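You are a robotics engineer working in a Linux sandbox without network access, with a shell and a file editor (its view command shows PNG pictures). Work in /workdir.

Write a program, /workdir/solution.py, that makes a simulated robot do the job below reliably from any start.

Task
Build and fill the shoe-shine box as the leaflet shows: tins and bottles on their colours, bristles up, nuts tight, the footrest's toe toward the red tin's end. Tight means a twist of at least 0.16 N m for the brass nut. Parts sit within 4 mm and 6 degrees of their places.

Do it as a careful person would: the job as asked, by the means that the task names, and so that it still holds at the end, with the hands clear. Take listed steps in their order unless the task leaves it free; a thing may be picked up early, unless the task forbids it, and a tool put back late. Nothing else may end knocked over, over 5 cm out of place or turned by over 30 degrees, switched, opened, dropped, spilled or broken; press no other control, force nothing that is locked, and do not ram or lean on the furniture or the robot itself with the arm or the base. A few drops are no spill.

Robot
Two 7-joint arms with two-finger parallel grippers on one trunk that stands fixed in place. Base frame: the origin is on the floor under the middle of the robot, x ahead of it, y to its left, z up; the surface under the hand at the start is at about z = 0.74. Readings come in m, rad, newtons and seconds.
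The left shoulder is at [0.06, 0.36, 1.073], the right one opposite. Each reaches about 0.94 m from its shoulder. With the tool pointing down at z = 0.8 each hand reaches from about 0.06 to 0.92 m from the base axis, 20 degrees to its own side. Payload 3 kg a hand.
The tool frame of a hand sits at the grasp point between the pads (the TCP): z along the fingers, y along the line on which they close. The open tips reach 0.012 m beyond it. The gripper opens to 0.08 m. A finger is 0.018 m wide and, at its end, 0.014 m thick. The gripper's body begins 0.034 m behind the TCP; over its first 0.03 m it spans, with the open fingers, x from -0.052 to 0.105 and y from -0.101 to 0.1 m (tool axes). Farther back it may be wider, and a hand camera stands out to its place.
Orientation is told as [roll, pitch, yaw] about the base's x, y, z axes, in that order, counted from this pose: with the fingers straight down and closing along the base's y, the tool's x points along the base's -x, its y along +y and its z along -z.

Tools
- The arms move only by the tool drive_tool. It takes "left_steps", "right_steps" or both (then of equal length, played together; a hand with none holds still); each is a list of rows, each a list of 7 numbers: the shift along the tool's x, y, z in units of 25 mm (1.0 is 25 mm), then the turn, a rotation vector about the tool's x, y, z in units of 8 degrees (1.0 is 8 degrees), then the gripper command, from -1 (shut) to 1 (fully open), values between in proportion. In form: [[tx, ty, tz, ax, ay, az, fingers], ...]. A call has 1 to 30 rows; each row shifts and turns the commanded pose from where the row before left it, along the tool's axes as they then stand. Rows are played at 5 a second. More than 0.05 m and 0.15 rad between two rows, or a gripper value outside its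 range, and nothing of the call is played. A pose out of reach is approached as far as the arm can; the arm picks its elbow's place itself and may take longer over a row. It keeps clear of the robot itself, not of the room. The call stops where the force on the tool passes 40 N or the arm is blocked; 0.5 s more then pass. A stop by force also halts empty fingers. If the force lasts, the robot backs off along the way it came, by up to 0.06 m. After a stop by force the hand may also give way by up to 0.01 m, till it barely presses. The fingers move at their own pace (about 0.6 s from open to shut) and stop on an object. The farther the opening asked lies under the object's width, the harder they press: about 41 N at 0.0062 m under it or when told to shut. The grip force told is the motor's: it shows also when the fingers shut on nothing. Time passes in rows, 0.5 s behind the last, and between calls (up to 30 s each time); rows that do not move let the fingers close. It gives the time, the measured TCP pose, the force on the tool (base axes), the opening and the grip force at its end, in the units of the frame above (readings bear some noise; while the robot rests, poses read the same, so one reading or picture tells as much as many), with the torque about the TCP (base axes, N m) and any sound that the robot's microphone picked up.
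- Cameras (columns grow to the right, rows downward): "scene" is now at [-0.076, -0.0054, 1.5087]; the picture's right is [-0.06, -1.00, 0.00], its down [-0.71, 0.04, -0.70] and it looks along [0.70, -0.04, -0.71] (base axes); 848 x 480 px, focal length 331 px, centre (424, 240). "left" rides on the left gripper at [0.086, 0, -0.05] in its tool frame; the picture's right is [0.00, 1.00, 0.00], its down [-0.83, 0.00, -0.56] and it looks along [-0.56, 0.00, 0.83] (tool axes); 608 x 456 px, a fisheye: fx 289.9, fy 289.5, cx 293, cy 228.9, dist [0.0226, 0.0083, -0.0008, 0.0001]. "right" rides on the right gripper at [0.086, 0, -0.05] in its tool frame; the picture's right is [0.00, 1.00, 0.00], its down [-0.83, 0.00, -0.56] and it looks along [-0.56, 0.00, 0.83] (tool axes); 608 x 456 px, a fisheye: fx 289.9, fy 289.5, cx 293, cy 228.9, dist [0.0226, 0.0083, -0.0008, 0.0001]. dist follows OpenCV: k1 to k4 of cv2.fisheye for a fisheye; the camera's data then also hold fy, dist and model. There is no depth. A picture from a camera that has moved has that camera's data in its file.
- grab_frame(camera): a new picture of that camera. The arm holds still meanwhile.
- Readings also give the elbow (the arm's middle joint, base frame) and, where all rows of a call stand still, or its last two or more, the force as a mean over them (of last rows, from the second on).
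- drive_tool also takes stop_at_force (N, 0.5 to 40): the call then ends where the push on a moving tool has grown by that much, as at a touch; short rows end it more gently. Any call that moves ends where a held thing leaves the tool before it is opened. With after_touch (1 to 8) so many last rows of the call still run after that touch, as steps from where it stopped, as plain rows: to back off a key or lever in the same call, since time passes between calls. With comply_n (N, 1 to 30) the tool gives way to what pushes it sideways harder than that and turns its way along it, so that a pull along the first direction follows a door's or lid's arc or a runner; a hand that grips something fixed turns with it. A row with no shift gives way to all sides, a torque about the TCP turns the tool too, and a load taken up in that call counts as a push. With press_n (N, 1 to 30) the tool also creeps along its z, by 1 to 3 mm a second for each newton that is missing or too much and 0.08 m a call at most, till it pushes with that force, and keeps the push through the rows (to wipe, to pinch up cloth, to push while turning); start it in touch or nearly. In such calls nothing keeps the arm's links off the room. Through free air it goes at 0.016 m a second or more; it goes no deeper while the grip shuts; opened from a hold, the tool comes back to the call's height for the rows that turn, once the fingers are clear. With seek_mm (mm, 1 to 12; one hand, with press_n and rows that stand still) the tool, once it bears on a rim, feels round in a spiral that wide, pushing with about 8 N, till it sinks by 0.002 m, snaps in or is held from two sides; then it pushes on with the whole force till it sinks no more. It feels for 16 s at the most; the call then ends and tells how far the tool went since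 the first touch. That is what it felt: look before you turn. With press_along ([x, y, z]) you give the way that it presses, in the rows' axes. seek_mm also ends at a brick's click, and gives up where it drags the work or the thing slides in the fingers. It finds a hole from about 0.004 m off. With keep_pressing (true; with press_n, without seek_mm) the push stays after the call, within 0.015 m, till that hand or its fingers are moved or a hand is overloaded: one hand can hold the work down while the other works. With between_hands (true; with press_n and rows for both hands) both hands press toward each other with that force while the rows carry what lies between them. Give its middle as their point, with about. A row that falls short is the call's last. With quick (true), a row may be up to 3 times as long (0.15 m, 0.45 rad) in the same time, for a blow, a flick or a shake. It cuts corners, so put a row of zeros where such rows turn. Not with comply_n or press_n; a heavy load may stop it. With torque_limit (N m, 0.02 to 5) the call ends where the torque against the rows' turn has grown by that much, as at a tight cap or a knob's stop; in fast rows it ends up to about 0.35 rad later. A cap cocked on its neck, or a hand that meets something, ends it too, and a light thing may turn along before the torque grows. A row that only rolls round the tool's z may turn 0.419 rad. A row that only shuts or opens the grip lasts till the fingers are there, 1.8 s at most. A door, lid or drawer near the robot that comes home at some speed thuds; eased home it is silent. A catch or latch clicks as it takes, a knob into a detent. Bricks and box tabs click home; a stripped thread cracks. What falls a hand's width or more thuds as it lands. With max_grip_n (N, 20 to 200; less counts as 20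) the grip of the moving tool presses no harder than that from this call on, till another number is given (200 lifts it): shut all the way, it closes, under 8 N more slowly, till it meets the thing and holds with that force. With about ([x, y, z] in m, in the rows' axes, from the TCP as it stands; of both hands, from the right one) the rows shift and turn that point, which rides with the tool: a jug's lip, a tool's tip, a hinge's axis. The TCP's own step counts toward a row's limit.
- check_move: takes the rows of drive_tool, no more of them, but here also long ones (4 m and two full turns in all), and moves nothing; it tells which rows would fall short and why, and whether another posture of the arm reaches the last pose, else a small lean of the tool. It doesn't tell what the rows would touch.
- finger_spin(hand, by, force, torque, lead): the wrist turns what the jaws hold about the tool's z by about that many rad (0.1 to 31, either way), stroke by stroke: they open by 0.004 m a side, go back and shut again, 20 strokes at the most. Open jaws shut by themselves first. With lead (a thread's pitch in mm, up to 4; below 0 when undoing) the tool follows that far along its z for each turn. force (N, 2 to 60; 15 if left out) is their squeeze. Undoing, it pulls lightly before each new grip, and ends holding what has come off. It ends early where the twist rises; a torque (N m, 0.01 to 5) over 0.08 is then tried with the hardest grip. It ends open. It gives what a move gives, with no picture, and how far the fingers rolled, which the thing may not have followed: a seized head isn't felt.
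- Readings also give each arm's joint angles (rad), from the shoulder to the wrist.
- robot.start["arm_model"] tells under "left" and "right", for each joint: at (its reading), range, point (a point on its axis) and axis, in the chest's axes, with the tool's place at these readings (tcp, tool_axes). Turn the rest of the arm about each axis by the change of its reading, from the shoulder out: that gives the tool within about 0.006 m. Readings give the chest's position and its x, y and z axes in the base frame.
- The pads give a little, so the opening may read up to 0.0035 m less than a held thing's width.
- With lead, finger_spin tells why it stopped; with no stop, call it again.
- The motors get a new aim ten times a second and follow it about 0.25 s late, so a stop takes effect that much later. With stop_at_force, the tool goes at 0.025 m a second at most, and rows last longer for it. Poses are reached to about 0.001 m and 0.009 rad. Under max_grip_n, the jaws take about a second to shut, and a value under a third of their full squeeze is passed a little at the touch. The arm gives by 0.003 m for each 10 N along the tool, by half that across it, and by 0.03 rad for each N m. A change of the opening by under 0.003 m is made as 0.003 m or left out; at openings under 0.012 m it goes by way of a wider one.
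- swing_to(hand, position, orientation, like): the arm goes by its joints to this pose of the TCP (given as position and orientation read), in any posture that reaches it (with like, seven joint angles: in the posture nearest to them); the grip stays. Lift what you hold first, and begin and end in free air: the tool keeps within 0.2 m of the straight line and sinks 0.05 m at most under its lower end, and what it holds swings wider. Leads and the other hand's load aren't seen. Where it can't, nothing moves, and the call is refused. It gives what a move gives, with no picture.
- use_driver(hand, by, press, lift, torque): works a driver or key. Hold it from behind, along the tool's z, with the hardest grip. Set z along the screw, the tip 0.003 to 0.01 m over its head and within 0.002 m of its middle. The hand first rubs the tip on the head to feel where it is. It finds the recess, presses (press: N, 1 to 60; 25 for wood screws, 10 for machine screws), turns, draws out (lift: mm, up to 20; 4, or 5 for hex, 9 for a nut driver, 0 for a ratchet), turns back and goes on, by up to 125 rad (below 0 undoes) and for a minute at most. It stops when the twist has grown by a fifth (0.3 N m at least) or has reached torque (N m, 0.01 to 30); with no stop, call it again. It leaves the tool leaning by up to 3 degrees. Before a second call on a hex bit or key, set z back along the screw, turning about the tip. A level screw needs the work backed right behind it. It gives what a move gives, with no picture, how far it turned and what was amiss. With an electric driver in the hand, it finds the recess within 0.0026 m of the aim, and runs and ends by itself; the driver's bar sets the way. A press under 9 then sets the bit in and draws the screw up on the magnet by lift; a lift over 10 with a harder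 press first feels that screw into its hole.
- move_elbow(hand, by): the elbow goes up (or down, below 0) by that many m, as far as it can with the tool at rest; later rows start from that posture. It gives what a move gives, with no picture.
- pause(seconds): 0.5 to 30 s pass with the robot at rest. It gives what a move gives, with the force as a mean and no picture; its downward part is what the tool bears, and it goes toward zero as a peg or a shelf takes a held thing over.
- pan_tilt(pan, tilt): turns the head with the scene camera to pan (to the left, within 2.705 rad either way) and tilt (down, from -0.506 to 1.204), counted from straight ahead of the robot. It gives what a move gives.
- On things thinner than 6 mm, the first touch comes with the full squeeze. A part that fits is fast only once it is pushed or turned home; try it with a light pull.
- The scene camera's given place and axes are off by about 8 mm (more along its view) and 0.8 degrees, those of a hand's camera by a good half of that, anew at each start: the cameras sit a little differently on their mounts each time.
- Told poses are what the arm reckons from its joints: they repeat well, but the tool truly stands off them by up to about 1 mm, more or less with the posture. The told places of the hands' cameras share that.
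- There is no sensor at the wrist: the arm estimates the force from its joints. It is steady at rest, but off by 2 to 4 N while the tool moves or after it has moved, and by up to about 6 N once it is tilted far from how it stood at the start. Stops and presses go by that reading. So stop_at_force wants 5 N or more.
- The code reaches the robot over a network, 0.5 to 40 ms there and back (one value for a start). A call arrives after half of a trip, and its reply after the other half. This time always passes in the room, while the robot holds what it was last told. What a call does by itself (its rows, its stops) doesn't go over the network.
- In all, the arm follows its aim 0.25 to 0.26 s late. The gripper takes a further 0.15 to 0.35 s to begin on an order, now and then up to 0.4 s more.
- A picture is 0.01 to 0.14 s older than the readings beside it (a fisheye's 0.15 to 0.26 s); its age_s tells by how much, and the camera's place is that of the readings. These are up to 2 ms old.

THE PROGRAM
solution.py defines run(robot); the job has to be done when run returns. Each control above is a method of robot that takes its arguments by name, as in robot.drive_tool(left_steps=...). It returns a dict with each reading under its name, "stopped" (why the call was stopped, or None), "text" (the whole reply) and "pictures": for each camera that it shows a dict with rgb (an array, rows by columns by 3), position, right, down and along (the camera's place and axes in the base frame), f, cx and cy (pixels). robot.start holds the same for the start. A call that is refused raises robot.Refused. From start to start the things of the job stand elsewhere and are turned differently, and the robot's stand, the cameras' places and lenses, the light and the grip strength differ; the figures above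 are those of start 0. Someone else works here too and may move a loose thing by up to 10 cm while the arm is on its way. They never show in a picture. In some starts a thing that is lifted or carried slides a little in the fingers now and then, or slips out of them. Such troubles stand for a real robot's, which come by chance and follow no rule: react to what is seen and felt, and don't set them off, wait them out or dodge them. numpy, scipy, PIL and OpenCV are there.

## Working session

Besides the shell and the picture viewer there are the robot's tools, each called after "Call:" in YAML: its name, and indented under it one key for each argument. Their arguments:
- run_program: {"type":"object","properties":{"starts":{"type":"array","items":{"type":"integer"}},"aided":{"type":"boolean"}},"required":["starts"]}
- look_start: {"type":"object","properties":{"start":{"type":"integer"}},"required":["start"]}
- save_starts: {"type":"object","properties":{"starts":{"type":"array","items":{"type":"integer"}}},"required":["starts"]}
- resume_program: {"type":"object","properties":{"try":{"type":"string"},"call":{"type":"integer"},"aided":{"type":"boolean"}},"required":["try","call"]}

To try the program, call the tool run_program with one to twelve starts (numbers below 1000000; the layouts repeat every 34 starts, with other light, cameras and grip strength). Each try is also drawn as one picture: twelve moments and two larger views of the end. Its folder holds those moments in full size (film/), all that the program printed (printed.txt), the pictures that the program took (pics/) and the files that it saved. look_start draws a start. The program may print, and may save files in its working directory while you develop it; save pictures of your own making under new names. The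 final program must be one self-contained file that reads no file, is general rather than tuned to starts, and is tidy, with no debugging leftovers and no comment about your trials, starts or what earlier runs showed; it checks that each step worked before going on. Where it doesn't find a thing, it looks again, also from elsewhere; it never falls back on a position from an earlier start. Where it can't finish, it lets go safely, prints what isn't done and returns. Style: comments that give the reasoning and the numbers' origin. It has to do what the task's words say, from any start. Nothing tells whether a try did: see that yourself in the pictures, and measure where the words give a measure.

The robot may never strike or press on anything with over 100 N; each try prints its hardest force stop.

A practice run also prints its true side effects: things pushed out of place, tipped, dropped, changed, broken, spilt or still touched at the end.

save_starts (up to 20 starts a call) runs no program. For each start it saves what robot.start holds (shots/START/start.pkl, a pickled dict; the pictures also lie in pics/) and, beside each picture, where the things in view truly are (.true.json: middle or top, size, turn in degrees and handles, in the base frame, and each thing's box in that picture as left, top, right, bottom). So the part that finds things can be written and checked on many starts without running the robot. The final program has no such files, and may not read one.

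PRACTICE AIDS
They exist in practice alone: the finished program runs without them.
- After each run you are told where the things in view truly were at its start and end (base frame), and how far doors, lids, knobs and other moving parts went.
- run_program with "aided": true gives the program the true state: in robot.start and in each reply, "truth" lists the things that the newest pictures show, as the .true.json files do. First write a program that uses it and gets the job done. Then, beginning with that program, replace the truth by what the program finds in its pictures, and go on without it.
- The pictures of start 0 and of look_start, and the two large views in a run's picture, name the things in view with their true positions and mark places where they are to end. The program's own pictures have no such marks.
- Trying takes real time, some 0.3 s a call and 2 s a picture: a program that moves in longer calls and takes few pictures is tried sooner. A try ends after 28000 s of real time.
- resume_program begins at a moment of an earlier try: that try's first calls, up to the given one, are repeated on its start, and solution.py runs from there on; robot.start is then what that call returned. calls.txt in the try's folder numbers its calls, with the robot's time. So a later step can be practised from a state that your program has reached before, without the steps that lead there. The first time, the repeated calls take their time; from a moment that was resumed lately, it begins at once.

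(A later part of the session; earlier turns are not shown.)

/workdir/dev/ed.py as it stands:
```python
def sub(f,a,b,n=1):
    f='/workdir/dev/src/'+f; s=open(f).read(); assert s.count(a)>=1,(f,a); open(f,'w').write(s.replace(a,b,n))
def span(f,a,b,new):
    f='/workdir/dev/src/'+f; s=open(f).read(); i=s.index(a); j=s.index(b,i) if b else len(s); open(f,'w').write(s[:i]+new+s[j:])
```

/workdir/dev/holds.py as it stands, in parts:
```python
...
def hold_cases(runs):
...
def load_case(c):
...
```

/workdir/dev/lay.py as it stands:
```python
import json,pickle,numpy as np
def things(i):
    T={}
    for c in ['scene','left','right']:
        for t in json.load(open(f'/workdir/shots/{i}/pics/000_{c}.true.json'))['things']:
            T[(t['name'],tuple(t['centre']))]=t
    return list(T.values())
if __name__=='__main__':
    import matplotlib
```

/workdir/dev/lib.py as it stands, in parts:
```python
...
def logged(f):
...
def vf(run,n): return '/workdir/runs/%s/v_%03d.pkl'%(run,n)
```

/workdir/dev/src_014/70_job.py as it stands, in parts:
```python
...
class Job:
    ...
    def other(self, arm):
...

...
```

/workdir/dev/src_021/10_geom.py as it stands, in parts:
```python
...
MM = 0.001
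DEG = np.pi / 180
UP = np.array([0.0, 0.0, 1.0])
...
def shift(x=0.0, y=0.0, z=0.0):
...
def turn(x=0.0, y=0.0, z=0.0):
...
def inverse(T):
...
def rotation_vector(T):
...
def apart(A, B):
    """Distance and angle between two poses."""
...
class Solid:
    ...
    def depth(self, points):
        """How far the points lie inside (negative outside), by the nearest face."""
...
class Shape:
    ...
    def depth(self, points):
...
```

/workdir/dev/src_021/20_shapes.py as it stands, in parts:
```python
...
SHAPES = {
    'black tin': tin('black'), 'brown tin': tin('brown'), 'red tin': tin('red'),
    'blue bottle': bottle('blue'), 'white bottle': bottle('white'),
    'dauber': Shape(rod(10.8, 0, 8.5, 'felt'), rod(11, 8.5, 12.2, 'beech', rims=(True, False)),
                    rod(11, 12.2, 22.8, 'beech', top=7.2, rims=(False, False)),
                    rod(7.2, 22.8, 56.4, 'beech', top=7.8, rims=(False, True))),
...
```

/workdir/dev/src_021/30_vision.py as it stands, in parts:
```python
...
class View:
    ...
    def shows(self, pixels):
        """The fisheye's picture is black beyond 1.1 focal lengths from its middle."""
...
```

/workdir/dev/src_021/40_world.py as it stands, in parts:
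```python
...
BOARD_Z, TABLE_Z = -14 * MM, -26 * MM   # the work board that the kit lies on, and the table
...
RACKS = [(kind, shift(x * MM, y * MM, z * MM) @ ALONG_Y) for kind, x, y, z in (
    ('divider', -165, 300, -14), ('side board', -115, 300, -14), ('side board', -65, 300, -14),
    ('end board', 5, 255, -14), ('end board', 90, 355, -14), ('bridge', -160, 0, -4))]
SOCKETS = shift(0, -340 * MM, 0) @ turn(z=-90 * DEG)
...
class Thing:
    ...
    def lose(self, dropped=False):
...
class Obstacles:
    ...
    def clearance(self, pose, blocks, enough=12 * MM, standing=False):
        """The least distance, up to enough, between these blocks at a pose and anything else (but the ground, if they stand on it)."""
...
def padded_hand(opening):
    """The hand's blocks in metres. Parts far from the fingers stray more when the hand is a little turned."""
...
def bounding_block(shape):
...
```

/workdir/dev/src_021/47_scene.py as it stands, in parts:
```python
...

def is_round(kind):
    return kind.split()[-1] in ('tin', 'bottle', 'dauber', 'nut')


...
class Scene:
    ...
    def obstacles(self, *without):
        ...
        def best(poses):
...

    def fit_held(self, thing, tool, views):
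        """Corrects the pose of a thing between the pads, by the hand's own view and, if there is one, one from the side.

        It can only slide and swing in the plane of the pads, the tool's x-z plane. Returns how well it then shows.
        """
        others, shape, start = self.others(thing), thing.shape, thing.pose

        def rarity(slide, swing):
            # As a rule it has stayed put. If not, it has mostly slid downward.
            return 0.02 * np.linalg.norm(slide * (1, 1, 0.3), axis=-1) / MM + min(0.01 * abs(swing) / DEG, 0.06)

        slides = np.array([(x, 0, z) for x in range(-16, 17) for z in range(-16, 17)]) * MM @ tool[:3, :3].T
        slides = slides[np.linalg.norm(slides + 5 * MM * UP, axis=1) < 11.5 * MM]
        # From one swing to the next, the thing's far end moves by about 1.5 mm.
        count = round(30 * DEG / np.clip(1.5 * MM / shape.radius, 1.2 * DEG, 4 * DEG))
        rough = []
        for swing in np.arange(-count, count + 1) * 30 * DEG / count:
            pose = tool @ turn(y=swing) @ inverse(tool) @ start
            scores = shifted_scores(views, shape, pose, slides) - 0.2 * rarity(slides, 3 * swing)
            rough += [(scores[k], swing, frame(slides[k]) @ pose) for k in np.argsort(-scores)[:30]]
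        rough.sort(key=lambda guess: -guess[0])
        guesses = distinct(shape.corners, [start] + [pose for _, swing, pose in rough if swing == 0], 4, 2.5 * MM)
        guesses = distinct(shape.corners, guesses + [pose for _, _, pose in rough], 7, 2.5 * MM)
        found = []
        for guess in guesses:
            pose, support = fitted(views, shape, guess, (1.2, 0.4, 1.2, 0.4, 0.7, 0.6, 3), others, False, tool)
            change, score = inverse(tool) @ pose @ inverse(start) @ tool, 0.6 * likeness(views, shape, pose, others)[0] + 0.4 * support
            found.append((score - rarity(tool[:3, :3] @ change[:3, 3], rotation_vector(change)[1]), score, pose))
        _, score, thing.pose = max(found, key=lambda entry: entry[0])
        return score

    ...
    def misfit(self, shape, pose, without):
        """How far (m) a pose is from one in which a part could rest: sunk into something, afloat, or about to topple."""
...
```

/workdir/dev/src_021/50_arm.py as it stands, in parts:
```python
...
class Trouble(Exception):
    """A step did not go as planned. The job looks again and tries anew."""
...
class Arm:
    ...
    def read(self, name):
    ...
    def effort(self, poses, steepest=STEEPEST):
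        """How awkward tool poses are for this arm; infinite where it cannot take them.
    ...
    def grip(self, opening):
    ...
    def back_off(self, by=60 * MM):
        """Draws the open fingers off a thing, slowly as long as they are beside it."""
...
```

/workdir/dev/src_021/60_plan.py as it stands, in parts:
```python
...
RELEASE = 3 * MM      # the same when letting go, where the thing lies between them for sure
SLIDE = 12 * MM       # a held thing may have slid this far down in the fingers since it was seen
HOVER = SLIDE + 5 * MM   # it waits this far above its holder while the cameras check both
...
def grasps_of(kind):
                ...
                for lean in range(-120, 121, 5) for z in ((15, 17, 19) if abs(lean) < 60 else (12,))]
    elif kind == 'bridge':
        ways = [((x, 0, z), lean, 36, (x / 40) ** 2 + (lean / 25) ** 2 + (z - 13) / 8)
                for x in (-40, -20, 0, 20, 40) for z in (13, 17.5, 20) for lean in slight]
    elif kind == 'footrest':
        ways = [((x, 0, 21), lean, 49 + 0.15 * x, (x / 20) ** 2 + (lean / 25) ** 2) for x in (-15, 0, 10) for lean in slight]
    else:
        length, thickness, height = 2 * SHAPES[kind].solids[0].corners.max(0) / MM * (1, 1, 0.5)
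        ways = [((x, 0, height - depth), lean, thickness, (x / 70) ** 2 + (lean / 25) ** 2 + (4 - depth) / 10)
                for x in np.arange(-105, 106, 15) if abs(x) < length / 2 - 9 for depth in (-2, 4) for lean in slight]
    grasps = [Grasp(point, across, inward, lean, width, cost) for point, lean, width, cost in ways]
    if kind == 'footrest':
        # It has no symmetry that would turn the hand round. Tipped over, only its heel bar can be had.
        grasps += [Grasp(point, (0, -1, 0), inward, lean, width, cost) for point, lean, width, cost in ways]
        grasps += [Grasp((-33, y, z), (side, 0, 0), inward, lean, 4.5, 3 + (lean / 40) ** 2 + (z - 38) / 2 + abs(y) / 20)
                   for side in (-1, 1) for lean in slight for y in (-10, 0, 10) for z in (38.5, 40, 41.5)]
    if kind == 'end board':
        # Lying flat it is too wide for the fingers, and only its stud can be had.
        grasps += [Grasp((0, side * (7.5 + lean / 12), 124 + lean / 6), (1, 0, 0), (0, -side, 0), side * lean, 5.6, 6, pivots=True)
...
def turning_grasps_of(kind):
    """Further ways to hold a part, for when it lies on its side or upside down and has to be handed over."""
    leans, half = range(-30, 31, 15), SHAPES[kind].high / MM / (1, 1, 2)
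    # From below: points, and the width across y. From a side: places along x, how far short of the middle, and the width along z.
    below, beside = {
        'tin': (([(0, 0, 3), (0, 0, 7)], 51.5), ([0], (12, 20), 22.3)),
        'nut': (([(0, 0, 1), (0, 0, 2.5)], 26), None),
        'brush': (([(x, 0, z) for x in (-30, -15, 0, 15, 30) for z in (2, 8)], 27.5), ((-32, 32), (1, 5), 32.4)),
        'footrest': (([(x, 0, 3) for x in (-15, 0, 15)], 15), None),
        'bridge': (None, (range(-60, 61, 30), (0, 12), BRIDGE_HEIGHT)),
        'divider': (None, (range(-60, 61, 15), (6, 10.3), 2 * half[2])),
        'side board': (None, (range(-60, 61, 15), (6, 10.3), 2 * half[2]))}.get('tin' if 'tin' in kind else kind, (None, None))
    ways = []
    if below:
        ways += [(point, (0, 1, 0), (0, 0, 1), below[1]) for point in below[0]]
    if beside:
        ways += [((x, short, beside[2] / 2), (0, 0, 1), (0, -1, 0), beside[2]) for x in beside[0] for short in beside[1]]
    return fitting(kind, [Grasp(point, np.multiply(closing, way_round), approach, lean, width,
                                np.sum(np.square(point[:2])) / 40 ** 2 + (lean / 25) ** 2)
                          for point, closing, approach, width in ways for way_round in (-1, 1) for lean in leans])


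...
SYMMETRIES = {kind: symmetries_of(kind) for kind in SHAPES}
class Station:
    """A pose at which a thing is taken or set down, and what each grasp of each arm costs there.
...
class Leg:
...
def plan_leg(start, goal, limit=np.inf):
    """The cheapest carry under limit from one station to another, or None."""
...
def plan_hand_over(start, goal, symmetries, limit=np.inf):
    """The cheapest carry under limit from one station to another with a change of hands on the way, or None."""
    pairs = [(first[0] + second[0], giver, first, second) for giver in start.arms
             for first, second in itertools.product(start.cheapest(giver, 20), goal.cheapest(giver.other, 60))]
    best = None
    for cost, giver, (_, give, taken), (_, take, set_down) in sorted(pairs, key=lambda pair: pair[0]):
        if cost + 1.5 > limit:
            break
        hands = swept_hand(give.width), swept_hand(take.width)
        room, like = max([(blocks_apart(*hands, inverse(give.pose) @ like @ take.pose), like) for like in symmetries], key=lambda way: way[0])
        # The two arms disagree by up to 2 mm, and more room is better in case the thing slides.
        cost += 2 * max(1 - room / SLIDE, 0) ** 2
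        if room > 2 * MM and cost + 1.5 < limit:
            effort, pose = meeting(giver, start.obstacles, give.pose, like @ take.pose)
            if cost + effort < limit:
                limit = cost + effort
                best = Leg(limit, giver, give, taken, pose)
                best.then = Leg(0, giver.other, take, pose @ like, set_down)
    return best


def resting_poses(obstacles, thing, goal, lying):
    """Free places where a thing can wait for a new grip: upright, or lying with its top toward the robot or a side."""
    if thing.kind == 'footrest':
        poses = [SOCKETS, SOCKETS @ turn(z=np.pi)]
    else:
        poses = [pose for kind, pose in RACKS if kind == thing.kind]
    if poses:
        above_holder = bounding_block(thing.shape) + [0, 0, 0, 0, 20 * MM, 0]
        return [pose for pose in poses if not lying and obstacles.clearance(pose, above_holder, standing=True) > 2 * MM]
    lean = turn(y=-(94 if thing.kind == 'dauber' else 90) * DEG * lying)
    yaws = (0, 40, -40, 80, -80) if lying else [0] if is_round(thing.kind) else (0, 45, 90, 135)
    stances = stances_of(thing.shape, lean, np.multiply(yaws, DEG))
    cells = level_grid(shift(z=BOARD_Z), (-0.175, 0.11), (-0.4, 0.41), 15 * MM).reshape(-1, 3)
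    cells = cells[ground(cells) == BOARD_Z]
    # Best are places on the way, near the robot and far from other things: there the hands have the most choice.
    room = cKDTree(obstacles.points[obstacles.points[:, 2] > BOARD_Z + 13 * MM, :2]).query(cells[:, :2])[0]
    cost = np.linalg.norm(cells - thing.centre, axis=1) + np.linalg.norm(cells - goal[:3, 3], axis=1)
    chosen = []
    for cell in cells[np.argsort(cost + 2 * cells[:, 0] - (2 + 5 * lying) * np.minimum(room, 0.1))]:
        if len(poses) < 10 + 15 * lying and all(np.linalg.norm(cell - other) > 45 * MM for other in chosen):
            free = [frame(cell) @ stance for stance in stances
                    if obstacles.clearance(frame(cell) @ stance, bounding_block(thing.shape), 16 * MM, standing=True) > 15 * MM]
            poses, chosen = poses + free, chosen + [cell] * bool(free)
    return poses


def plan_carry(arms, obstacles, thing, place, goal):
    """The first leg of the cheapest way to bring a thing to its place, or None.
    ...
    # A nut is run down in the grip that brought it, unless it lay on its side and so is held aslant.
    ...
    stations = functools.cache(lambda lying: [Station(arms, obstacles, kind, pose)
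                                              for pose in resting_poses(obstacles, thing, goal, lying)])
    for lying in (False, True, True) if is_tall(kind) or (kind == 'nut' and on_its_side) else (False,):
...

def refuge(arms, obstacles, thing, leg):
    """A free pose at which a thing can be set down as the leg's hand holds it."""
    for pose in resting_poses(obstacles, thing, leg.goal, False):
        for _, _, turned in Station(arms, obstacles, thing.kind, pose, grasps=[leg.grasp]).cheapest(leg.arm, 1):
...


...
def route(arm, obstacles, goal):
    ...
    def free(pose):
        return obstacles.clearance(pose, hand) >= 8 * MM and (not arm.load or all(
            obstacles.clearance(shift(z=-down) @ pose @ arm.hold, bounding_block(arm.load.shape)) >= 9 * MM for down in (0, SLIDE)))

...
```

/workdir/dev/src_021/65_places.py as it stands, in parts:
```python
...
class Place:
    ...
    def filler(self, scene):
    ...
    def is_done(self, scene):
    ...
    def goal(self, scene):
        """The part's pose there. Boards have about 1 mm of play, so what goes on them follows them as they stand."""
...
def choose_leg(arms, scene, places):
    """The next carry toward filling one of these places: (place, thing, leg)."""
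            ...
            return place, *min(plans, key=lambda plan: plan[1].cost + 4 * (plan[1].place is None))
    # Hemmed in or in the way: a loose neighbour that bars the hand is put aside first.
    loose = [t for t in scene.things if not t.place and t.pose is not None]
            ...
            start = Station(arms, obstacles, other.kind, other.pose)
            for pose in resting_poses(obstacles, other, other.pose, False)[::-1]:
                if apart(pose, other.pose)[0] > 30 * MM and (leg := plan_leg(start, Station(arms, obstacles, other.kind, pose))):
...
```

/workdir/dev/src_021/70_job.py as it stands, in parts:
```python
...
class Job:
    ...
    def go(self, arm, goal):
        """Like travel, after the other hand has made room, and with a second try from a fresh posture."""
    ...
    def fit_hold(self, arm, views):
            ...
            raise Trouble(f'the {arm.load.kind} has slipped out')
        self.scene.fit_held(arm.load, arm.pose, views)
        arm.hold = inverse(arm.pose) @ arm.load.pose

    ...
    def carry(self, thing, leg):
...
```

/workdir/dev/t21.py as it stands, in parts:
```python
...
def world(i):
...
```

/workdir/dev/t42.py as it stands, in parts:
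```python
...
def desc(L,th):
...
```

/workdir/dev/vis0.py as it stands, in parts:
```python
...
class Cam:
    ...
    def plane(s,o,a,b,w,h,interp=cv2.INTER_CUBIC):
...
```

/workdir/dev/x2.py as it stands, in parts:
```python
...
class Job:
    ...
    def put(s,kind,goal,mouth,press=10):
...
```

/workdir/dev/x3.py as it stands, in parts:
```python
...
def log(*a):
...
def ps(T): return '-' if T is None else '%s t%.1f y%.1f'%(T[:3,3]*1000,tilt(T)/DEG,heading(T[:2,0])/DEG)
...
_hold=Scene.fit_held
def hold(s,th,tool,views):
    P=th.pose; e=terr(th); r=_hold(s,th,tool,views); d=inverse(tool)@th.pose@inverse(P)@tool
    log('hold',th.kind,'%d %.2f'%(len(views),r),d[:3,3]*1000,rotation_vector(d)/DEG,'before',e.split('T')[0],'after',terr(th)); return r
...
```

```bash
cd /workdir/dev && cat > /tmp/e.py <<'EOF'
import sys; sys.path.insert(0,'/workdir/dev')
from ed import *
P='60_plan.py'
sub(P,"SLIDE = 12 * MM  ","SLIDE = 25 * MM  ")
sub(P,"""        ways = [((x, 0, height - depth), lean, thickness, (x / 70) ** 2 + (lean / 25) ** 2 + (4 - depth) / 10)
                for x in np.arange(-105, 106, 15) if abs(x) < length / 2 - 9 for depth in (-2, 4) for lean in slight]
""","""        # A deep grip has more to spare if the board slides. At 36 mm from its middle, the divider has no tin beside it.
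        ways = [((x, 0, height - depth), lean, thickness, (x / 70) ** 2 + (lean / 25) ** 2 + (14 - depth) / 25)
                for x in (*range(-105, 106, 15), -36, 36) if abs(x) < length / 2 - 9 for depth in (-2, 4, 7, 14) for lean in slight]
""")
sub(P,"""        'divider': (None, (range(-60, 61, 15), (6, 10.3), 2 * half[2])),
        'side board': (None, (range(-60, 61, 15), (6, 10.3), 2 * half[2]))}""","""        'divider': (None, (range(-105, 106, 15), (6, 10.3), height)),
        'side board': (None, (range(-105, 106, 15), (6, 10.3), height))}""")
sub(P,"leans, half = range(-30, 31, 15), SHAPES[kind].high / MM / (1, 1, 2)","leans, height = range(-30, 31, 15), SHAPES[kind].high[2] / MM")
sub(P,"max(1 - room / SLIDE, 0)","max(1 - room / (12 * MM), 0)")
span(P,"def resting_poses(","    lean = turn(y=-(94",'''def holders(obstacles, thing):
    """The poses of a thing in those of its racks or sockets that are free."""
    poses = [SOCKETS, SOCKETS @ turn(z=np.pi)] if thing.kind == 'footrest' else [pose for kind, pose in RACKS if kind == thing.kind]
    above_holder = bounding_block(thing.shape) + [0, 0, 0, 0, 20 * MM, 0]
    return [pose for pose in poses if obstacles.clearance(pose, above_holder, standing=True) > 2 * MM]


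def free_spots(obstacles, thing, goal, lying=False):
    """Poses on the work board at which a thing can wait: upright, or lying with its top toward the robot or a side."""
''')
sub(P,"    chosen = []\n    for cell in cells[np.argsort(cost","    poses, chosen = [], []\n    for cell in cells[np.argsort(cost")
sub(P,"for pose in resting_poses(obstacles, thing, goal, lying)])","for pose in holders(obstacles, thing) or free_spots(obstacles, thing, goal, lying)])")
sub(P,"for pose in resting_poses(obstacles, thing, leg.goal, False):","for pose in holders(obstacles, thing) + free_spots(obstacles, thing, leg.goal):")
sub(P,"for down in (0, SLIDE)))","for down in (0, SLIDE / 2, SLIDE)))")
sub('65_places.py',"for pose in resting_poses(obstacles, other, other.pose, False)[::-1]:","for pose in holders(obstacles, other) + free_spots(obstacles, other, other.pose)[::-1]:")
S='47_scene.py'
span(S,"    def fit_held(","        # From one swing to the next",'''    def fit_held(self, thing, tool, gap, views):
        """Corrects the pose of a thing between the pads, by the hand's own view and, if there is one, one from the side.

        It can only slide and swing in the plane of the pads, the tool's x-z plane. Returns how well it then shows.
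        """
        others, shape, start = self.others(thing), thing.shape, thing.pose

        def rarity(slide, swing):
            # As a rule it has stayed put. If not, it has mostly slid downward, and that by any length.
            slide = np.maximum(slide / MM, (-np.inf, -np.inf, -11)) * (1, 1, 0.3)
            return 0.02 * np.linalg.norm(slide, axis=-1) + min(0.01 * abs(swing) / DEG, 0.06)

        def belies_gap(pose, slides):
            # What lies between the pads has to be as wide as they stand apart, or up to 3.5 mm wider.
            inner, outer = (shape.depth(carry(inverse(pose), carry(tool, PAD + (0, width / 2, 0)) - slides[:, None])).max(1)
                            for width in (gap - 3 * MM, gap + 5 * MM))
            return (inner < 0) | (outer > 0)

        slides = np.array([(x, 0, z) for x in range(-32, 33) for z in range(-32, 33)]) * MM @ tool[:3, :3].T
        slides = slides[np.linalg.norm(slides - np.clip(slides, -20 * MM * UP, -5 * MM * UP), axis=1) < 11.5 * MM]
        belied = belies_gap(start, slides)
''')
sub(S,"- 0.2 * rarity(slides, 3 * swing)","- 0.2 * (rarity(slides, 3 * swing) + 0.3 * belied)")
sub(S,"""            found.append((score - rarity(tool[:3, :3] @ change[:3, 3], rotation_vector(change)[1]), score, pose))
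""","""            doubt = rarity(tool[:3, :3] @ change[:3, 3], rotation_vector(change)[1]) + 0.3 * belies_gap(pose, np.zeros((1, 3)))[0]
            found.append((score - doubt, score, pose))
""")
sub(S,"""

def is_round(kind):""","""
PAD = np.array([(x, 0, z) for x in range(-8, 9, 2) for z in range(-6, 12, 2)]) * MM   # points on a finger's pad, in the tool's axes


def is_round(kind):""")
sub('70_job.py',"self.scene.fit_held(arm.load, arm.pose, views)","self.scene.fit_held(arm.load, arm.pose, arm.gap, views)")
s=open('/workdir/dev/x3.py').read()
s=s.replace("def hold(s,th,tool,views):","def hold(s,th,tool,gap,views):").replace("_hold(s,th,tool,views)","_hold(s,th,tool,gap,views)")
open('/workdir/dev/x3.py','w').write(s)
EOF
python3 /tmp/e.py && ./build.sh x3.py && grep -n "resting_poses\|SLIDE" src/*.py
cat > t45.py <<'EOF'
from holds import *
runs=[r for r in sorted(os.listdir('/workdir/runs')) if r.startswith(('014','018','020','021'))]
C=hold_cases(runs)[int(sys.argv[1])::2]
for c in C:
    sc,th,tool,views,q,t=load_case(c)
    if q is None: continue
    gap=logged(vf(c['run'],c['ns'][0]))[1]['gap']; t0=time.time()
    e0=(th.centre-q)*1000
    r=sc.fit_held(th,tool,gap,views); e=(th.centre-q)*1000
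    flag=np.linalg.norm(e-c['after'])>1.0 or np.linalg.norm(e)>3.5
    print('!!' if flag else 'ok',c['run'],c['call'],c['kind'],len(views),'gap %.1f'%(gap*1000),'%.2f/%.2f'%(r,c['support']),'before',e0.round(1),'old',c['after'],'new',e.round(1),'%.1fs'%(time.time()-t0),flush=True)
EOF
export OMP_NUM_THREADS=1 OPENBLAS_NUM_THREADS=1; (timeout 560 python3 t45.py 0 > o0.txt 2>&1 &) ; timeout 560 python3 t45.py 1 > o1.txt 2>&1; sleep 5; cat o0.txt o1.txt | grep -c ok; cat o0.txt o1.txt | grep -v "^ok"; tail -n 2 o0.txt o1.txt
```

```text
2489 /workdir/solution.py
src/60_plan.py:7:SLIDE = 25 * MM       # a held thing may have slid this far down in the fingers since it was seen
src/60_plan.py:8:HOVER = SLIDE + 5 * MM   # it waits this far above its holder while the cameras check both
src/60_plan.py:351:            obstacles.clearance(shift(z=-down) @ pose @ arm.hold, bounding_block(arm.load.shape)) >= 9 * MM for down in (0, SLIDE / 2, SLIDE)))
371
!! 014_start40 117 black tin 2 gap 50.2 0.47/0.51 before [ 1.  -0.7  0.6] old [ 0.3 -0.7 -0.5] new [ 0.9  0.3 -0.9] 1.0s
!! 014_start46 175 dauber 2 gap 15.3 0.37/0.25 before [ 0.3 -1.4 -0.3] old [ 0.2 -0.1 -1. ] new [ 0.2  0.7 -0.4] 0.9s
!! 014_start61 336 white bottle 2 gap 20.8 0.48/0.30 before [-2.4 -1.3  1.5] old [-0.8 -0.6  1.4] new [ 0.7  0.7 -0.6] 1.0s
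!! 018_start36 187 brush 2 gap 27.2 0.33/0.29 before [ 0.1 -1.2  0.1] old [ 0.1 -1.8  0. ] new [-0.  -0.4 -0.2] 1.0s
!! 018_start41 531 nut 2 gap 25.2 0.48/0.13 before [-1.9 -0.9  3.1] old [-2.4 -1.1  2.5] new [-0.9 -0.4 -1.1] 0.8s
!! 018_start44 152 brush 2 gap 26.9 0.27/0.28 before [ 0.2 -1.6  0. ] old [-0.5 -2.   0.2] new [-0.4 -1.7  1.4] 1.0s
!! 018_start50 193 blue bottle 2 gap 26.8 0.44/0.36 before [ 0.2 -2.1  0.3] old [-0.5 -2.5 -0.3] new [-0.1 -1.4 -1.3] 1.0s
!! 018_start50 290 white bottle 2 gap 20.8 0.43/0.33 before [-0.5  4.7  0.9] old [-0.1  1.  -0.6] new [-1.1  0.3 -1.3] 1.0s
!! 018_start50 549 nut 2 gap 26.4 0.47/0.42 before [ 0.4 -3.   1.2] old [-0.  -2.9  0.6] new [ 0.1 -0.7 -0.9] 0.8s
!! 018_start50 637 footrest 2 gap 5.6 0.66/0.47 before [-1.1 -0.4 -1.2] old [-0.8 -0.5 -1.2] new [ 0.1 -0.3 -0.4] 1.2s
!! 018_start62 129 black tin 2 gap 50.5 0.45/0.25 before [-0.1 -3.5  7.4] old [-0.1 -2.9  6.1] new [ 0.3 -0.5  0.1] 0.9s
!! 018_start64 98 brown tin 2 gap 49.8 0.27/0.16 before [ 0.2 -1.5  6.3] old [-0.  -2.6  6.8] new [ 0.4 -0.1 -0.6] 1.0s
!! 018_start64 122 brown tin 2 gap 49.8 0.30/0.18 before [-0.3 -3.2  7.7] old [-0.1 -3.3  7.9] new [ 1.1  0.5 -0.6] 1.1s
!! 018_start64 150 brown tin 2 gap 49.8 0.30/0.18 before [-0.1 -3.   7.6] old [-0.1 -3.4  7.6] new [ 0.2 -0.7 -0.2] 1.0s
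!! 018_start64 178 brown tin 2 gap 49.8 0.46/0.19 before [-0.6 -1.   7.9] old [-0.8 -0.7  8.2] new [-0.2 -0.4 -0.4] 1.0s
!! 018_start64 206 brown tin 2 gap 49.8 0.46/0.28 before [-1.1 -0.7 10.6] old [-1.3 -0.8 10.3] new [-1.  -0.4 -0.2] 1.0s
!! 018_start64 230 brown tin 2 gap 49.8 0.45/0.24 before [-1.3 -0.7 10.8] old [-1.  -0.6 10.5] new [-0.8 -0.5 -0.4] 1.0s
!! 018_start64 534 white bottle 2 gap 26.4 0.49/0.33 before [-0.  -1.5  9.8] old [-0.1 -1.3 10. ] new [-0.2 -0.1 -0.5] 1.0s
!! 018_start64 558 white bottle 2 gap 26.4 0.51/0.37 before [-0.2 -1.4  9.4] old [ 0.1 -0.9  9.4] new [ 0.2  0.  -1. ] 1.0s
!! 018_start64 585 white bottle 2 gap 26.4 0.45/0.34 before [-0.1 -0.2  8.6] old [-0.2 -0.2  8.5] new [-0.2 -0.  -1.2] 1.1s
!! 014_start46 111 black tin 2 gap 50.3 0.51/0.46 before [ 0.7 -2.2  0.4] old [ 0.3 -0.9 -1.2] new [ 0.5  0.2 -0.8] 0.9s
!! 014_start49 138 brush 1 gap 27.2 0.34/0.26 before [-0.3  0.8 -1.5] old [ 0.1 -0.2 -1.6] new [-0.9  0.1 -1.7] 0.5s
!! 018_start50 347 side board 2 gap 5.4 0.55/0.54 before [0.2 0.4 3.1] old [-0.6  0.2 -0.1] new [-0.5 -0.8 -1. ] 1.1s
!! 018_start50 508 nut 2 gap 25.6 0.47/0.47 before [-2.4 -0.7  1.4] old [-2.5 -0.7  0.4] new [-0.3 -0.8 -1.1] 0.8s
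!! 018_start62 142 black tin 2 gap 50.2 0.46/0.27 before [ 1.  -2.9  5.9] old [ 1.4 -1.8  3.4] new [ 1.1 -0.7 -0.1] 0.9s
!! 018_start62 296 divider 2 gap 5.3 0.77/0.67 before [-0.3  0.  -0. ] old [-0.2  0.8 -0.3] new [-0.2 -1.   0.1] 1.1s
!! 018_start64 91 brown tin 2 gap 49.8 0.30/0.12 before [ 0.4 -1.1  5.9] old [ 0.1 -1.6  5.7] new [ 0.8  0.5 -1. ] 1.0s
!! 018_start64 108 brown tin 2 gap 49.8 0.24/0.18 before [-0.2 -2.8  6.8] old [-0.6 -3.6  6.8] new [ 0.1 -0.6 -0.4] 1.0s
!! 018_start64 136 brown tin 2 gap 49.8 0.28/0.18 before [-0.7 -3.7  8.3] old [-0.7 -3.8  7.4] new [ 0.2 -0.8 -0.3] 1.0s
!! 018_start64 164 brown tin 2 gap 49.8 0.36/0.21 before [-1.9 -2.2  7.8] old [-0.9 -1.1  7.8] new [-0.5 -0.8 -0.3] 1.0s
!! 018_start64 192 brown tin 2 gap 49.8 0.46/0.24 before [-0.8 -0.3  8.9] old [-1.3 -0.6 10.5] new [-1.2 -0.5 -0.1] 1.0s
!! 018_start64 220 brown tin 2 gap 49.8 0.46/0.24 before [-0.9 -0.7 10.6] old [-0.9 -0.7 10.2] new [-0.4 -0.1 -0.6] 0.9s
!! 018_start64 522 white bottle 2 gap 26.4 0.48/0.30 before [-0.4 -1.9 11.4] old [-0.7 -2.3 10.3] new [-0.5 -0.4 -0.6] 1.0s
!! 018_start64 544 white bottle 2 gap 26.4 0.46/0.34 before [-0.8 -1.3  9.3] old [-1.1 -1.2  9.2] new [-0.9 -0.4 -1.2] 1.1s
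!! 018_start64 571 white bottle 2 gap 26.4 0.45/0.33 before [-0.1 -0.2  9.2] old [-0.2 -0.1  9.1] new [-0.4 -0.4  0.1] 1.1s
!! 021_start41 251 blue bottle 2 gap 21.1 0.48/0.30 before [ 0.1 -1.3 24.4] old [-0.5 -1.3 25. ] new [-0.8 -1.6 -0.2] 1.1s
!! 021_start64 412 white bottle 2 gap 26.6 0.48/0.48 before [-1.4 -2.8 -1.7] old [-1.8 -3.1 -2.1] new [-1.8 -3.1 -2.1] 1.1s
==> o0.txt <==
ok 021_start95 717 footrest 2 gap 50.0 0.50/0.50 before [-0.1 -0.1 -1.5] old [-0.2 -0.3 -0.5] new [-0.2 -0.3 -0.5] 1.3s
ok 021_start95 734 footrest 2 gap 49.1 0.51/0.51 before [-0.4  0.1 -0.6] old [-0.3  0.1 -0.7] new [-0.3  0.1 -0.7] 1.3s

==> o1.txt <==
ok 021_start95 729 footrest 2 gap 49.1 0.52/0.52 before [-0.9  5.2  2.3] old [-1.   0.4 -0.7] new [-1.   0.4 -0.7] 1.4s
ok 021_start95 746 footrest 2 gap 49.1 0.56/0.56 before [-0.1 -0.3 -0.4] old [-0.4 -0.6 -0.6] new [-0.4 -0.6 -0.6] 1.4s
```

```bash
cd /workdir/dev && grep -n "def holders\|def free_spots\|def fit_held\|^PAD" src/*.py && export OMP_NUM_THREADS=1 OPENBLAS_NUM_THREADS=1; (timeout 560 python3 t21.py $(seq 0 2 33) > o0.txt 2>&1 &) ; timeout 560 python3 t21.py $(seq 1 2 33) > o1.txt 2>&1; sleep 20; cat o0.txt o1.txt | cut -c1-330 | sort -n
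```

```text
src/47_scene.py:16:PAD = np.array([(x, 0, z) for x in range(-8, 9, 2) for z in range(-6, 12, 2)]) * MM   # points on a finger's pad, in the tool's axes
src/47_scene.py:96:    def fit_held(self, thing, tool, gap, views):
src/60_plan.py:255:def holders(obstacles, thing):
src/60_plan.py:262:def free_spots(obstacles, thing, goal, lying=False):
0 [ 0.655 -0.04 ] 48s max 29 dauber:r 3.3 t94 g[-7, 0, 7] l105 b32,20 via[-125. -368.] t94 | dauber:r 5.2 t94 g[-8, 0, 50] l45 b12,52
1 [ 0.655 -0.04 ] 7s max 2 
2 [0.755 0.01 ] 11s max 2 dauber:r 3.5 t93 g[-8, 0, 42] l45 b35,41 via[-130. -355.] t0 | side board:r 6.4 t0 g[-90, 0, 44] l30 b27,45 | nut:r 0.7 t0 g[0, 0, 15] l0 b23,25 via[-175. -130.] t0
3 [0.655 0.01 ] 14s max 6 white bottle:r 2.4 t90 g[-4, 0, 47] l100 b38,32 via[ -77. -235.] t90 | white bottle:l 4.7 t90 g[-4, 0, 74] l50 b8,28
4 [ 0.655 -0.14 ] 6s max 1 
5 [ 0.655 -0.04 ] 7s max 2 
6 [ 0.705 -0.14 ] 6s max 1 footrest:r 9.2 t57 g[-33, 0, 40] l40 b73,-4
7 [ 0.655 -0.09 ] 15s max 7 dauber:r 3.4 t94 g[8, 0, 34] l105 b40,41 via[ 100. -357.] t94 | dauber:r 3.4 t94 g[-8, 0, 42] l35 b31,56 | footrest:r 8.7 t58 g[-33, 0, 40] l40 b-4,87 via[   0. -340.] t0
8 [0.655 0.01 ] 9s max 1 brush:r 5.4 t0 g[32, 0, 21] l0 b35,45 | white bottle:r 4.7 t90 g[-4, 0, 74] l40 b44,43
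9 [ 0.655 -0.04 ] 13s max 5 red tin:r 1.0 t25 g[0, 0, 21] l0 b29,31 | white bottle:r 2.7 t90 g[-4, 0, 33] l95 b47,21 via[-107. -295.] t90 | white bottle:l 3.7 t90 g[-4, 0, 74] l40 b15,31
10 [ 0.755 -0.09 ] 14s max 6 brush:r 6.4 t0 g[32, 0, 21] l0 b62,55 | white bottle:r 7.3 t91 g[4, 0, 14] l120 b26,31 via[-153. -288.] t90 | white bottle:r 3.3 t90 g[-4, 0, 47] l45 b18,35 via[-130. -340.] t0 | end board:l 6.5 t0 g[-36, 0, 112] l40 b32,28 | nut:r 0.5 t0 g[0, 0, 15] l0 b22,27 via[-175.    5.] t0
11 [0.755 0.01 ] 8s max 2 side board:r 6.4 t0 g[-90, 0, 44] l30 b27,45 | nut:r 0.7 t0 g[0, 0, 15] l0 b22,33 via[-175.    5.] t0
12 [ 0.755 -0.14 ] 11s max 5 white bottle:r 3.8 t49 g[4, 0, 33] l80 b21,25 via[-108. -212.] t90 | white bottle:r 4.8 t90 g[-4, 0, 74] l40 b24,8
13 [0.655 0.01 ] 7s max 1 
14 [ 0.655 -0.09 ] 8s max 2 
15 [ 0.755 -0.14 ] 8s max 1 brush:r 10.0 t0 g[32, 0, 21] l30 b44,29 via[ -85. -265.] t0
16 [ 0.655 -0.14 ] 14s max 6 white bottle:r 2.6 t52 g[-4, 0, 47] l65 b32,20 via[ -18. -182.] t90 | white bottle:r 4.4 t90 g[-4, 0, 74] l45 b20,42 | footrest:r 7.6 t49 g[-33, 0, 40] l30 b5,7
17 [ 0.655 -0.09 ] 8s max 2 footrest:r 6.8 t45 g[-33, 0, 40] l30 b7,77
18 [ 0.755 -0.09 ] 12s max 5 white bottle:r 3.4 t49 g[-4, 0, 47] l80 b24,22 via[-123. -333.] t90 | white bottle:r 4.8 t90 g[-4, 0, 74] l40 b17,10 | end board:l 6.5 t0 g[-36, 0, 112] l40 b32,28 | nut:r 0.7 t0 g[0, 0, 15] l0 b22,27 via[-175.    5.] t0
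19 [0.705 0.01 ] 10s max 2 nut:r 0.7 t0 g[0, 0, 15] l0 b26,28 via[-175.    5.] t0
20 [0.755 0.01 ] 21s max 10 brush:r 6.2 t0 g[0, 0, 17] l10 b67,53 | dauber:r 5.9 t94 g[7, 0, 7] l120 b29,64 via[-132. -205.] t94 | dauber:l 7.8 t94 g[-8, 0, 50] l35 b-10,23 | side board:r 6.4 t0 g[-90, 0, 44] l30 b27,45 | nut:r 0.8 t0 g[0, 0, 15] l0 b20,25 via[-175. -130.] t0
21 [0.655 0.01 ] 12s max 5 white bottle:r 2.6 t90 g[4, 0, 33] l95 b44,26 via[ -86. -180.] t90 | white bottle:l 3.6 t90 g[-4, 0, 47] l40 b36,31
22 [0.755 0.01 ] 9s max 2 brush:r 3.0 t27 g[0, 0, 17] l0 b42,62 | white bottle:r 6.6 t91 g[-4, 0, 74] l45 b46,8 | side board:r 6.4 t0 g[-90, 0, 44] l30 b27,45 | nut:r 0.7 t0 g[0, 0, 15] l0 b31,33 via[-175.    5.] t0
23 [ 0.705 -0.04 ] 9s max 2 dauber:r 3.5 t93 g[-8, 0, 42] l45 b44,32 via[ -85. -355.] t0
24 [ 0.655 -0.09 ] 8s max 2 black tin:l 1.7 t24 g[0, 0, 23] l10 b26,48
25 [0.655 0.01 ] 8s max 1 white bottle:r 5.3 t90 g[-4, 0, 74] l45 b45,40
26 [ 0.755 -0.04 ] 7s max 2 side board:r 4.0 t0 g[-75, 0, 38] l20 b35,52 | nut:r 0.7 t0 g[0, 0, 15] l0 b21,30 via[-175.    5.] t0
27 [ 0.755 -0.09 ] 23s max 11 white bottle:r 5.6 t90 g[4, 0, 14] l115 b29,41 via[ -63. -212.] t90 | white bottle:r 1.5 t90 g[4, 0, 33] l90 b32,27 via[-108. -302.] t90 | white bottle:r 4.8 t90 g[-4, 0, 74] l40 b28,10 | end board:l 6.5 t0 g[-36, 0, 112] l40 b32,28 | nut:r 0.7 t0 g[0, 0, 15] l0 b23,27 via[-175.    5.] t0
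28 [ 0.755 -0.09 ] 8s max 2 brush:r 8.2 t0 g[-32, 0, 21] l0 b59,55 | end board:l 6.5 t0 g[-36, 0, 112] l40 b32,28 | nut:r 0.8 t0 g[0, 0, 15] l0 b20,27 via[-175.    5.] t0
29 [0.655 0.01 ] 7s max 1 
31 [ 0.755 -0.04 ] 7s max 1 side board:r 4.0 t0 g[-75, 0, 38] l20 b35,52 | nut:r 0.7 t0 g[0, 0, 15] l0 b23,30 via[-175.    5.] t0
33 [ 0.755 -0.09 ] 13s max 6 white bottle:r 5.8 t90 g[4, 0, 14] l115 b29,36 via[-153. -167.] t90 | white bottle:r 5.3 t90 g[-4, 0, 74] l40 b11,10 | end board:l 6.5 t0 g[-36, 0, 112] l40 b32,28 | nut:r 0.6 t0 g[0, 0, 15] l0 b22,27 via[-175.    5.] t0
```

```bash
cd /workdir/dev && export OMP_NUM_THREADS=1 OPENBLAS_NUM_THREADS=1; tail -n 2 o0.txt | cut -c1-250; cat > t46.py <<'EOF'
from t42 import *
def sim(A,sc,place,out):
    for n in range(5):
        t1=time.time(); pl,th,L=choose_leg(A,sc,[place])
        if not L: out.append('NONE!!! %.0fs'%(time.time()-t1)); return False
        out.append('%.0fs %s '%(time.time()-t1,th.kind)+desc(L,th))
        for l in (L,L.then):
            if l is None: break
            th.pose,th.place=l.goal,l.place
            if l is L.then: out.append('THEN '+desc(l,th))
        if place.filler(sc): return True
for i in map(int,sys.argv[1:]):
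  for kind,poses in (('divider',[(-155.9,272.9,90),(-155.9,300,90),(-124,300,-90),(-178,290,-90),(-100,290,90),(-140,150,90)]),('side board',[(-110,290,90),(-72,300,-90),(-60,300,90),(-150,290,-90),(-76,0,90)])):
    for x,y,lean in poses:
        A,sc,B=world(i)
        for place in sc.places:
            th=[w for w in sc.things if w.kind==place.kind and not w.place][0]
            if place.kind==kind: break
            th.pose,th.place=place.goal(sc),place
        T=shift(x*MM,y*MM,-14*MM+2.85*MM)@turn(z=90*DEG)@turn(x=lean*DEG)
        for k in range(30):
            if sc.misfit(th.shape,T,th)<9*MM and sc.obstacles(th).clearance(T,bounding_block(th.shape),standing=True)>-1*MM: break
            T=shift(z=2*MM)@T
        th.pose=T; out=[]; sim(A,sc,place,out); print(i,kind,x,y,lean,'z%.0f'%(T[2,3]*1000),' | '.join(out),flush=True)
EOF
(timeout 560 python3 t46.py 7 > o0.txt 2>&1 &) ; timeout 560 python3 t46.py 2 > o1.txt 2>&1; sleep 15; cat o0.txt o1.txt | cut -c1-330
```

```text
26 [ 0.755 -0.04 ] 7s max 2 side board:r 4.0 t0 g[-75, 0, 38] l20 b35,52 | nut:r 0.7 t0 g[0, 0, 15] l0 b21,30 via[-175.    5.] t0
28 [ 0.755 -0.09 ] 8s max 2 brush:r 8.2 t0 g[-32, 0, 21] l0 b59,55 | end board:l 6.5 t0 g[-36, 0, 112] l40 b32,28 | nut:r 0.8 t0 g[0, 0, 15] l0 b20,27 via[-175.    5.] t0
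7 divider -155.9 272.9 90 z-11 4s divider l c10.6 g[-105, 10, 16] z[0.0, -1.0, 0.0] via[-81.  14. 165.] t52 | THEN r c0.0 g[-36, 0, 33] z[0.0, 0.0, -1.0] place
7 divider -155.9 300 90 z-11 12s side board r c0.0 g[0, 0, 28] z[0.0, 0.0, -1.0] via[ -25. -175.  -14.] t0 | 5s divider r c4.9 g[30, 10, 16] z[0.0, -1.0, 0.0] via[-114.  -15.  146.] t66 | THEN l c0.0 g[36, 0, 33] z[0.0, 0.0, -1.0] place
7 divider -124 300 -90 z-9 10s side board r c0.0 g[0, 0, 28] z[0.0, 0.0, -1.0] via[ -25. -175.  -14.] t0 | 3s divider l c4.2 g[15, 10, 16] z[0.0, -1.0, 0.0] via[-103.   15.  138.] t55 | THEN r c0.0 g[-36, 0, 33] z[0.2, 0.0, -1.0] place
7 divider -178 290 -90 z-11 3s divider r c4.6 g[30, 10, 16] z[0.0, -1.0, 0.0] via[-108.  -14.  141.] t47 | THEN l c0.0 g[36, 0, 33] z[0.0, 0.0, -1.0] place
7 divider -100 290 90 z-9 NONE!!! 16s
7 divider -140 150 90 z-9 3s divider l c4.1 g[30, 10, 16] z[0.0, -1.0, 0.0] via[-104.   20.  145.] t65 | THEN r c0.0 g[-36, 0, 33] z[0.0, 0.0, -1.0] place
7 side board -110 290 90 z-9 4s side board l c0.9 g[-60, 0, 28] z[0.0, 0.0, -1.0] via[-115.  300.  -14.] t0 | 3s side board r c0.5 g[-30, 0, 35] z[0.0, 0.0, -1.0] place
7 side board -72 300 -90 z-9 3s side board l c0.9 g[-60, 0, 28] z[0.0, 0.0, -1.0] via[-115.  300.  -14.] t0 | 3s side board r c0.5 g[-30, 0, 35] z[0.0, 0.0, -1.0] place
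7 side board -60 300 90 z-9 3s side board l c0.9 g[-60, 0, 28] z[0.0, 0.0, -1.0] via[-115.  300.  -14.] t0 | 3s side board r c0.5 g[-30, 0, 35] z[0.0, 0.0, -1.0] place
7 side board -150 290 -90 z-9 4s side board l c0.9 g[-60, 0, 28] z[0.0, 0.0, -1.0] via[-115.  300.  -14.] t0 | 3s side board r c0.5 g[-30, 0, 35] z[0.0, 0.0, -1.0] place

32 [ 0.755 -0.09 ] 17s max 4 end board:l 6.5 t0 g[-36, 0, 112] l40 b32,28 | nut:r 0.7 t0 g[0, 0, 15] l0 b21,27 via[-175.    5.] t0
2 divider -155.9 272.9 90 z-11 4s divider l c11.0 g[-105, 10, 16] z[0.0, -1.0, 0.0] via[-72.  14. 131.] t47 | THEN r c0.0 g[-36, 0, 33] z[0.0, 0.0, -1.0] place
2 divider -155.9 300 90 z-11 10s side board l c1.7 g[-75, 0, 28] z[0.2, 0.0, -1.0] via[-130. -280.  -14.] t0 | 4s divider l c4.4 g[15, 10, 16] z[0.0, -1.0, 0.0] via[-104.   21.  144.] t67 | THEN r c0.0 g[-36, 0, 33] z[0.2, 0.0, -1.0] place
2 divider -124 300 -90 z-9 11s side board l c1.7 g[-75, 0, 28] z[0.2, 0.0, -1.0] via[-130. -280.  -14.] t0 | 3s divider l c3.8 g[15, 10, 16] z[0.0, -1.0, 0.0] via[-97.  15. 138.] t48 | THEN r c0.0 g[-36, 0, 33] z[0.2, 0.0, -1.0] place
2 divider -178 290 -90 z-11 3s divider l c4.4 g[15, 10, 16] z[0.0, -1.0, 0.0] via[-97.  15. 138.] t48 | THEN r c0.0 g[-36, 0, 33] z[0.2, 0.0, -1.0] place
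2 divider -100 290 90 z-9 NONE!!! 15s
2 divider -140 150 90 z-9 3s divider l c4.3 g[15, 10, 16] z[0.0, -1.0, 0.0] via[-104.   21.  144.] t67 | THEN r c0.0 g[-36, 0, 33] z[0.2, 0.0, -1.0] place
2 side board -110 290 90 z-9 2s side board l c0.7 g[-45, 0, 28] z[0.2, 0.0, -1.0] via[-115.  300.  -14.] t0 | 2s side board r c6.4 g[-90, 0, 44] z[0.5, 0.0, -0.9] place
2 side board -72 300 -90 z-9 2s side board l c0.7 g[-45, 0, 28] z[0.2, 0.0, -1.0] via[-115.  300.  -14.] t0 | 2s side board r c6.4 g[-90, 0, 44] z[0.5, 0.0, -0.9] place
2 side board -60 300 90 z-9 2s side board l c0.7 g[-45, 0, 28] z[0.2, 0.0, -1.0] via[-115.  300.  -14.] t0 | 2s side board r c6.4 g[-90, 0, 44] z[0.5, 0.0, -0.9] place
2 side board -150 290 -90 z-9 2s side board l c0.7 g[-45, 0, 28] z[0.2, 0.0, -1.0] via[-115.  300.  -14.] t0 | 2s side board r c6.4 g[-90, 0, 44] z[0.5, 0.0, -0.9] place
2 side board -76 0 90 z27 2s side board l c0.7 g[-45, 0, 28] z[0.2, 0.0, -1.0] via[-115.  300.  -14.] t0 | 2s side board r c6.4 g[-90, 0, 44] z[0.5, 0.0, -0.9] place
```

```bash
cd /workdir/dev && cat > /tmp/e.py <<'EOF'
import sys; sys.path.insert(0,'/workdir/dev')
from ed import *
span('65_places.py',"    # Hemmed in or in the way",None,'''    # Hemmed in or in the way: one or two loose neighbours that bar the hand are put aside first.
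    loose = [t for t in scene.things if not t.place and t.pose is not None]
    for count, place, thing in itertools.product((1, 2), places, loose):
        goal = place.goal(scene)
        near = [t for t in loose if thing.kind == place.kind and t is not thing
                and np.linalg.norm(t.centre - [thing.centre, goal[:3, 3]], axis=1).min() < t.shape.radius + 0.13]
        for others in itertools.combinations(near, count):
            if plan_carry(arms, scene.obstacles(thing, *others), thing, place, goal):
                for other in others:
                    if leg := plan_aside(arms, scene.obstacles(other), other):
                        return place, other, leg
    return places[0], None, None
''')
sub('60_plan.py',"def refuge(",'''def plan_aside(arms, obstacles, thing):
    """A carry that takes a thing well away from where it is, or None."""
    start = Station(arms, obstacles, thing.kind, thing.pose)
    for pose in holders(obstacles, thing) + free_spots(obstacles, thing, thing.pose)[::-1]:
        if apart(pose, thing.pose)[0] > 60 * MM and (leg := plan_leg(start, Station(arms, obstacles, thing.kind, pose))):
            return leg
    return None


def refuge(''')
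EOF
python3 /tmp/e.py
cat > x7.py <<'EOF'
# practice only: topples each chosen part once, to try the recovery
MAXT,MAXTROUBLE=6000,60
DROP={'divider':(35,10),'side board':(35,10),'end board':(25,8),'nut':(58,35),'brush':(50,10),'red tin':(58,40),'footrest':(58,40)}
KEEP={'red tin','brush','divider','side board','end board','bridge','nut','footrest'}
_pick=Job.pick_up
def pick(j,th,leg,tool):
    _pick(j,th,leg,tool)
    if th.kind in DROP and leg.place:
        lean,h=DROP.pop(th.kind); a=leg.arm; ob=j.scene.obstacles(th); best=(np.inf,None)
        for n,P in enumerate(free_spots(ob,th,leg.goal)):
            for S in SYMMETRIES[th.kind]:
                for sg in (-1,1):
                    Q=P@S@turn(x=sg*lean*DEG); Q=shift(z=BOARD_Z-carry(Q,th.shape.corners)[:,2].min()+h*MM)@Q
                    for up in range(0,60,10):
                        T=shift(z=up*MM)@Q@inverse(a.hold)
                        if ob.clearance(T,padded_hand(a.gap+.02))>4*MM: break
                    else: continue
                    flat=P@S@shift(z=4*MM)@turn(x=sg*90*DEG)
                    c=a.effort(T[None])[0]+.1*n+up/20+3*(ob.clearance(flat,bounding_block(th.shape),standing=True)<8*MM)
                    if c<best[0]: best=(c,T)
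        log('DROP',th.kind,'%.1f'%best[0],ps(best[1]))
        if best[1] is None: return
        j.go(a,best[1]); th.lose(dropped=True); a.load=None
        a.grip(leg.grasp.width+.02); a.back_off(.08); a.grip(0.03)
        raise Trouble('dropped for practice')
Job.pick_up=pick
_undone=Job.undone
def undone(j):
    for step in j.scene.steps:
        for p in list(step):
            if p.kind not in KEEP: step.remove(p)
            elif p.tries>8 and not p.is_done(j.scene) and p.kind not in('end board','bridge'):
                log('SKIP',p.kind); step.remove(p)
                for t in j.scene.lost: j.scene.things.remove(t)
    return _undone(j)
Job.undone=undone
EOF
./build.sh x3.py x7.py; export OMP_NUM_THREADS=1 OPENBLAS_NUM_THREADS=1; sed -i "s/^  for kind,poses in .*/  for kind,poses in (('divider',[(-100,290,90),(-155.9,300,90)]),):/" t46.py; timeout 500 python3 t46.py 7 | cut -c1-400
```

```text
2535 /workdir/solution.py
7 divider -100 290 90 z-9 22s side board r c0.1 g[0, 0, 28] z[0.0, 0.0, -1.0] via[-100. -280.  -14.] t0 | 10s side board r c4.2 g[75, 0, 44] z[0.3, 0.0, -0.9] via[  65. -280.  -14.] t0 | 3s divider l c4.8 g[60, 10, 16] z[0.0, -1.0, 0.0] via[-118.   15.  145.] t65 | THEN r c0.0 g[-36, 0, 33] z[0.0, 0.0, -1.0] place
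7 divider -155.9 300 90 z-11 8s side board r c0.0 g[0, 0, 28] z[0.0, 0.0, -1.0] via[ -25. -175.  -14.] t0 | 3s divider r c4.9 g[30, 10, 16] z[0.0, -1.0, 0.0] via[-114.  -15.  146.] t66 | THEN l c0.0 g[36, 0, 33] z[0.0, 0.0, -1.0] place
```

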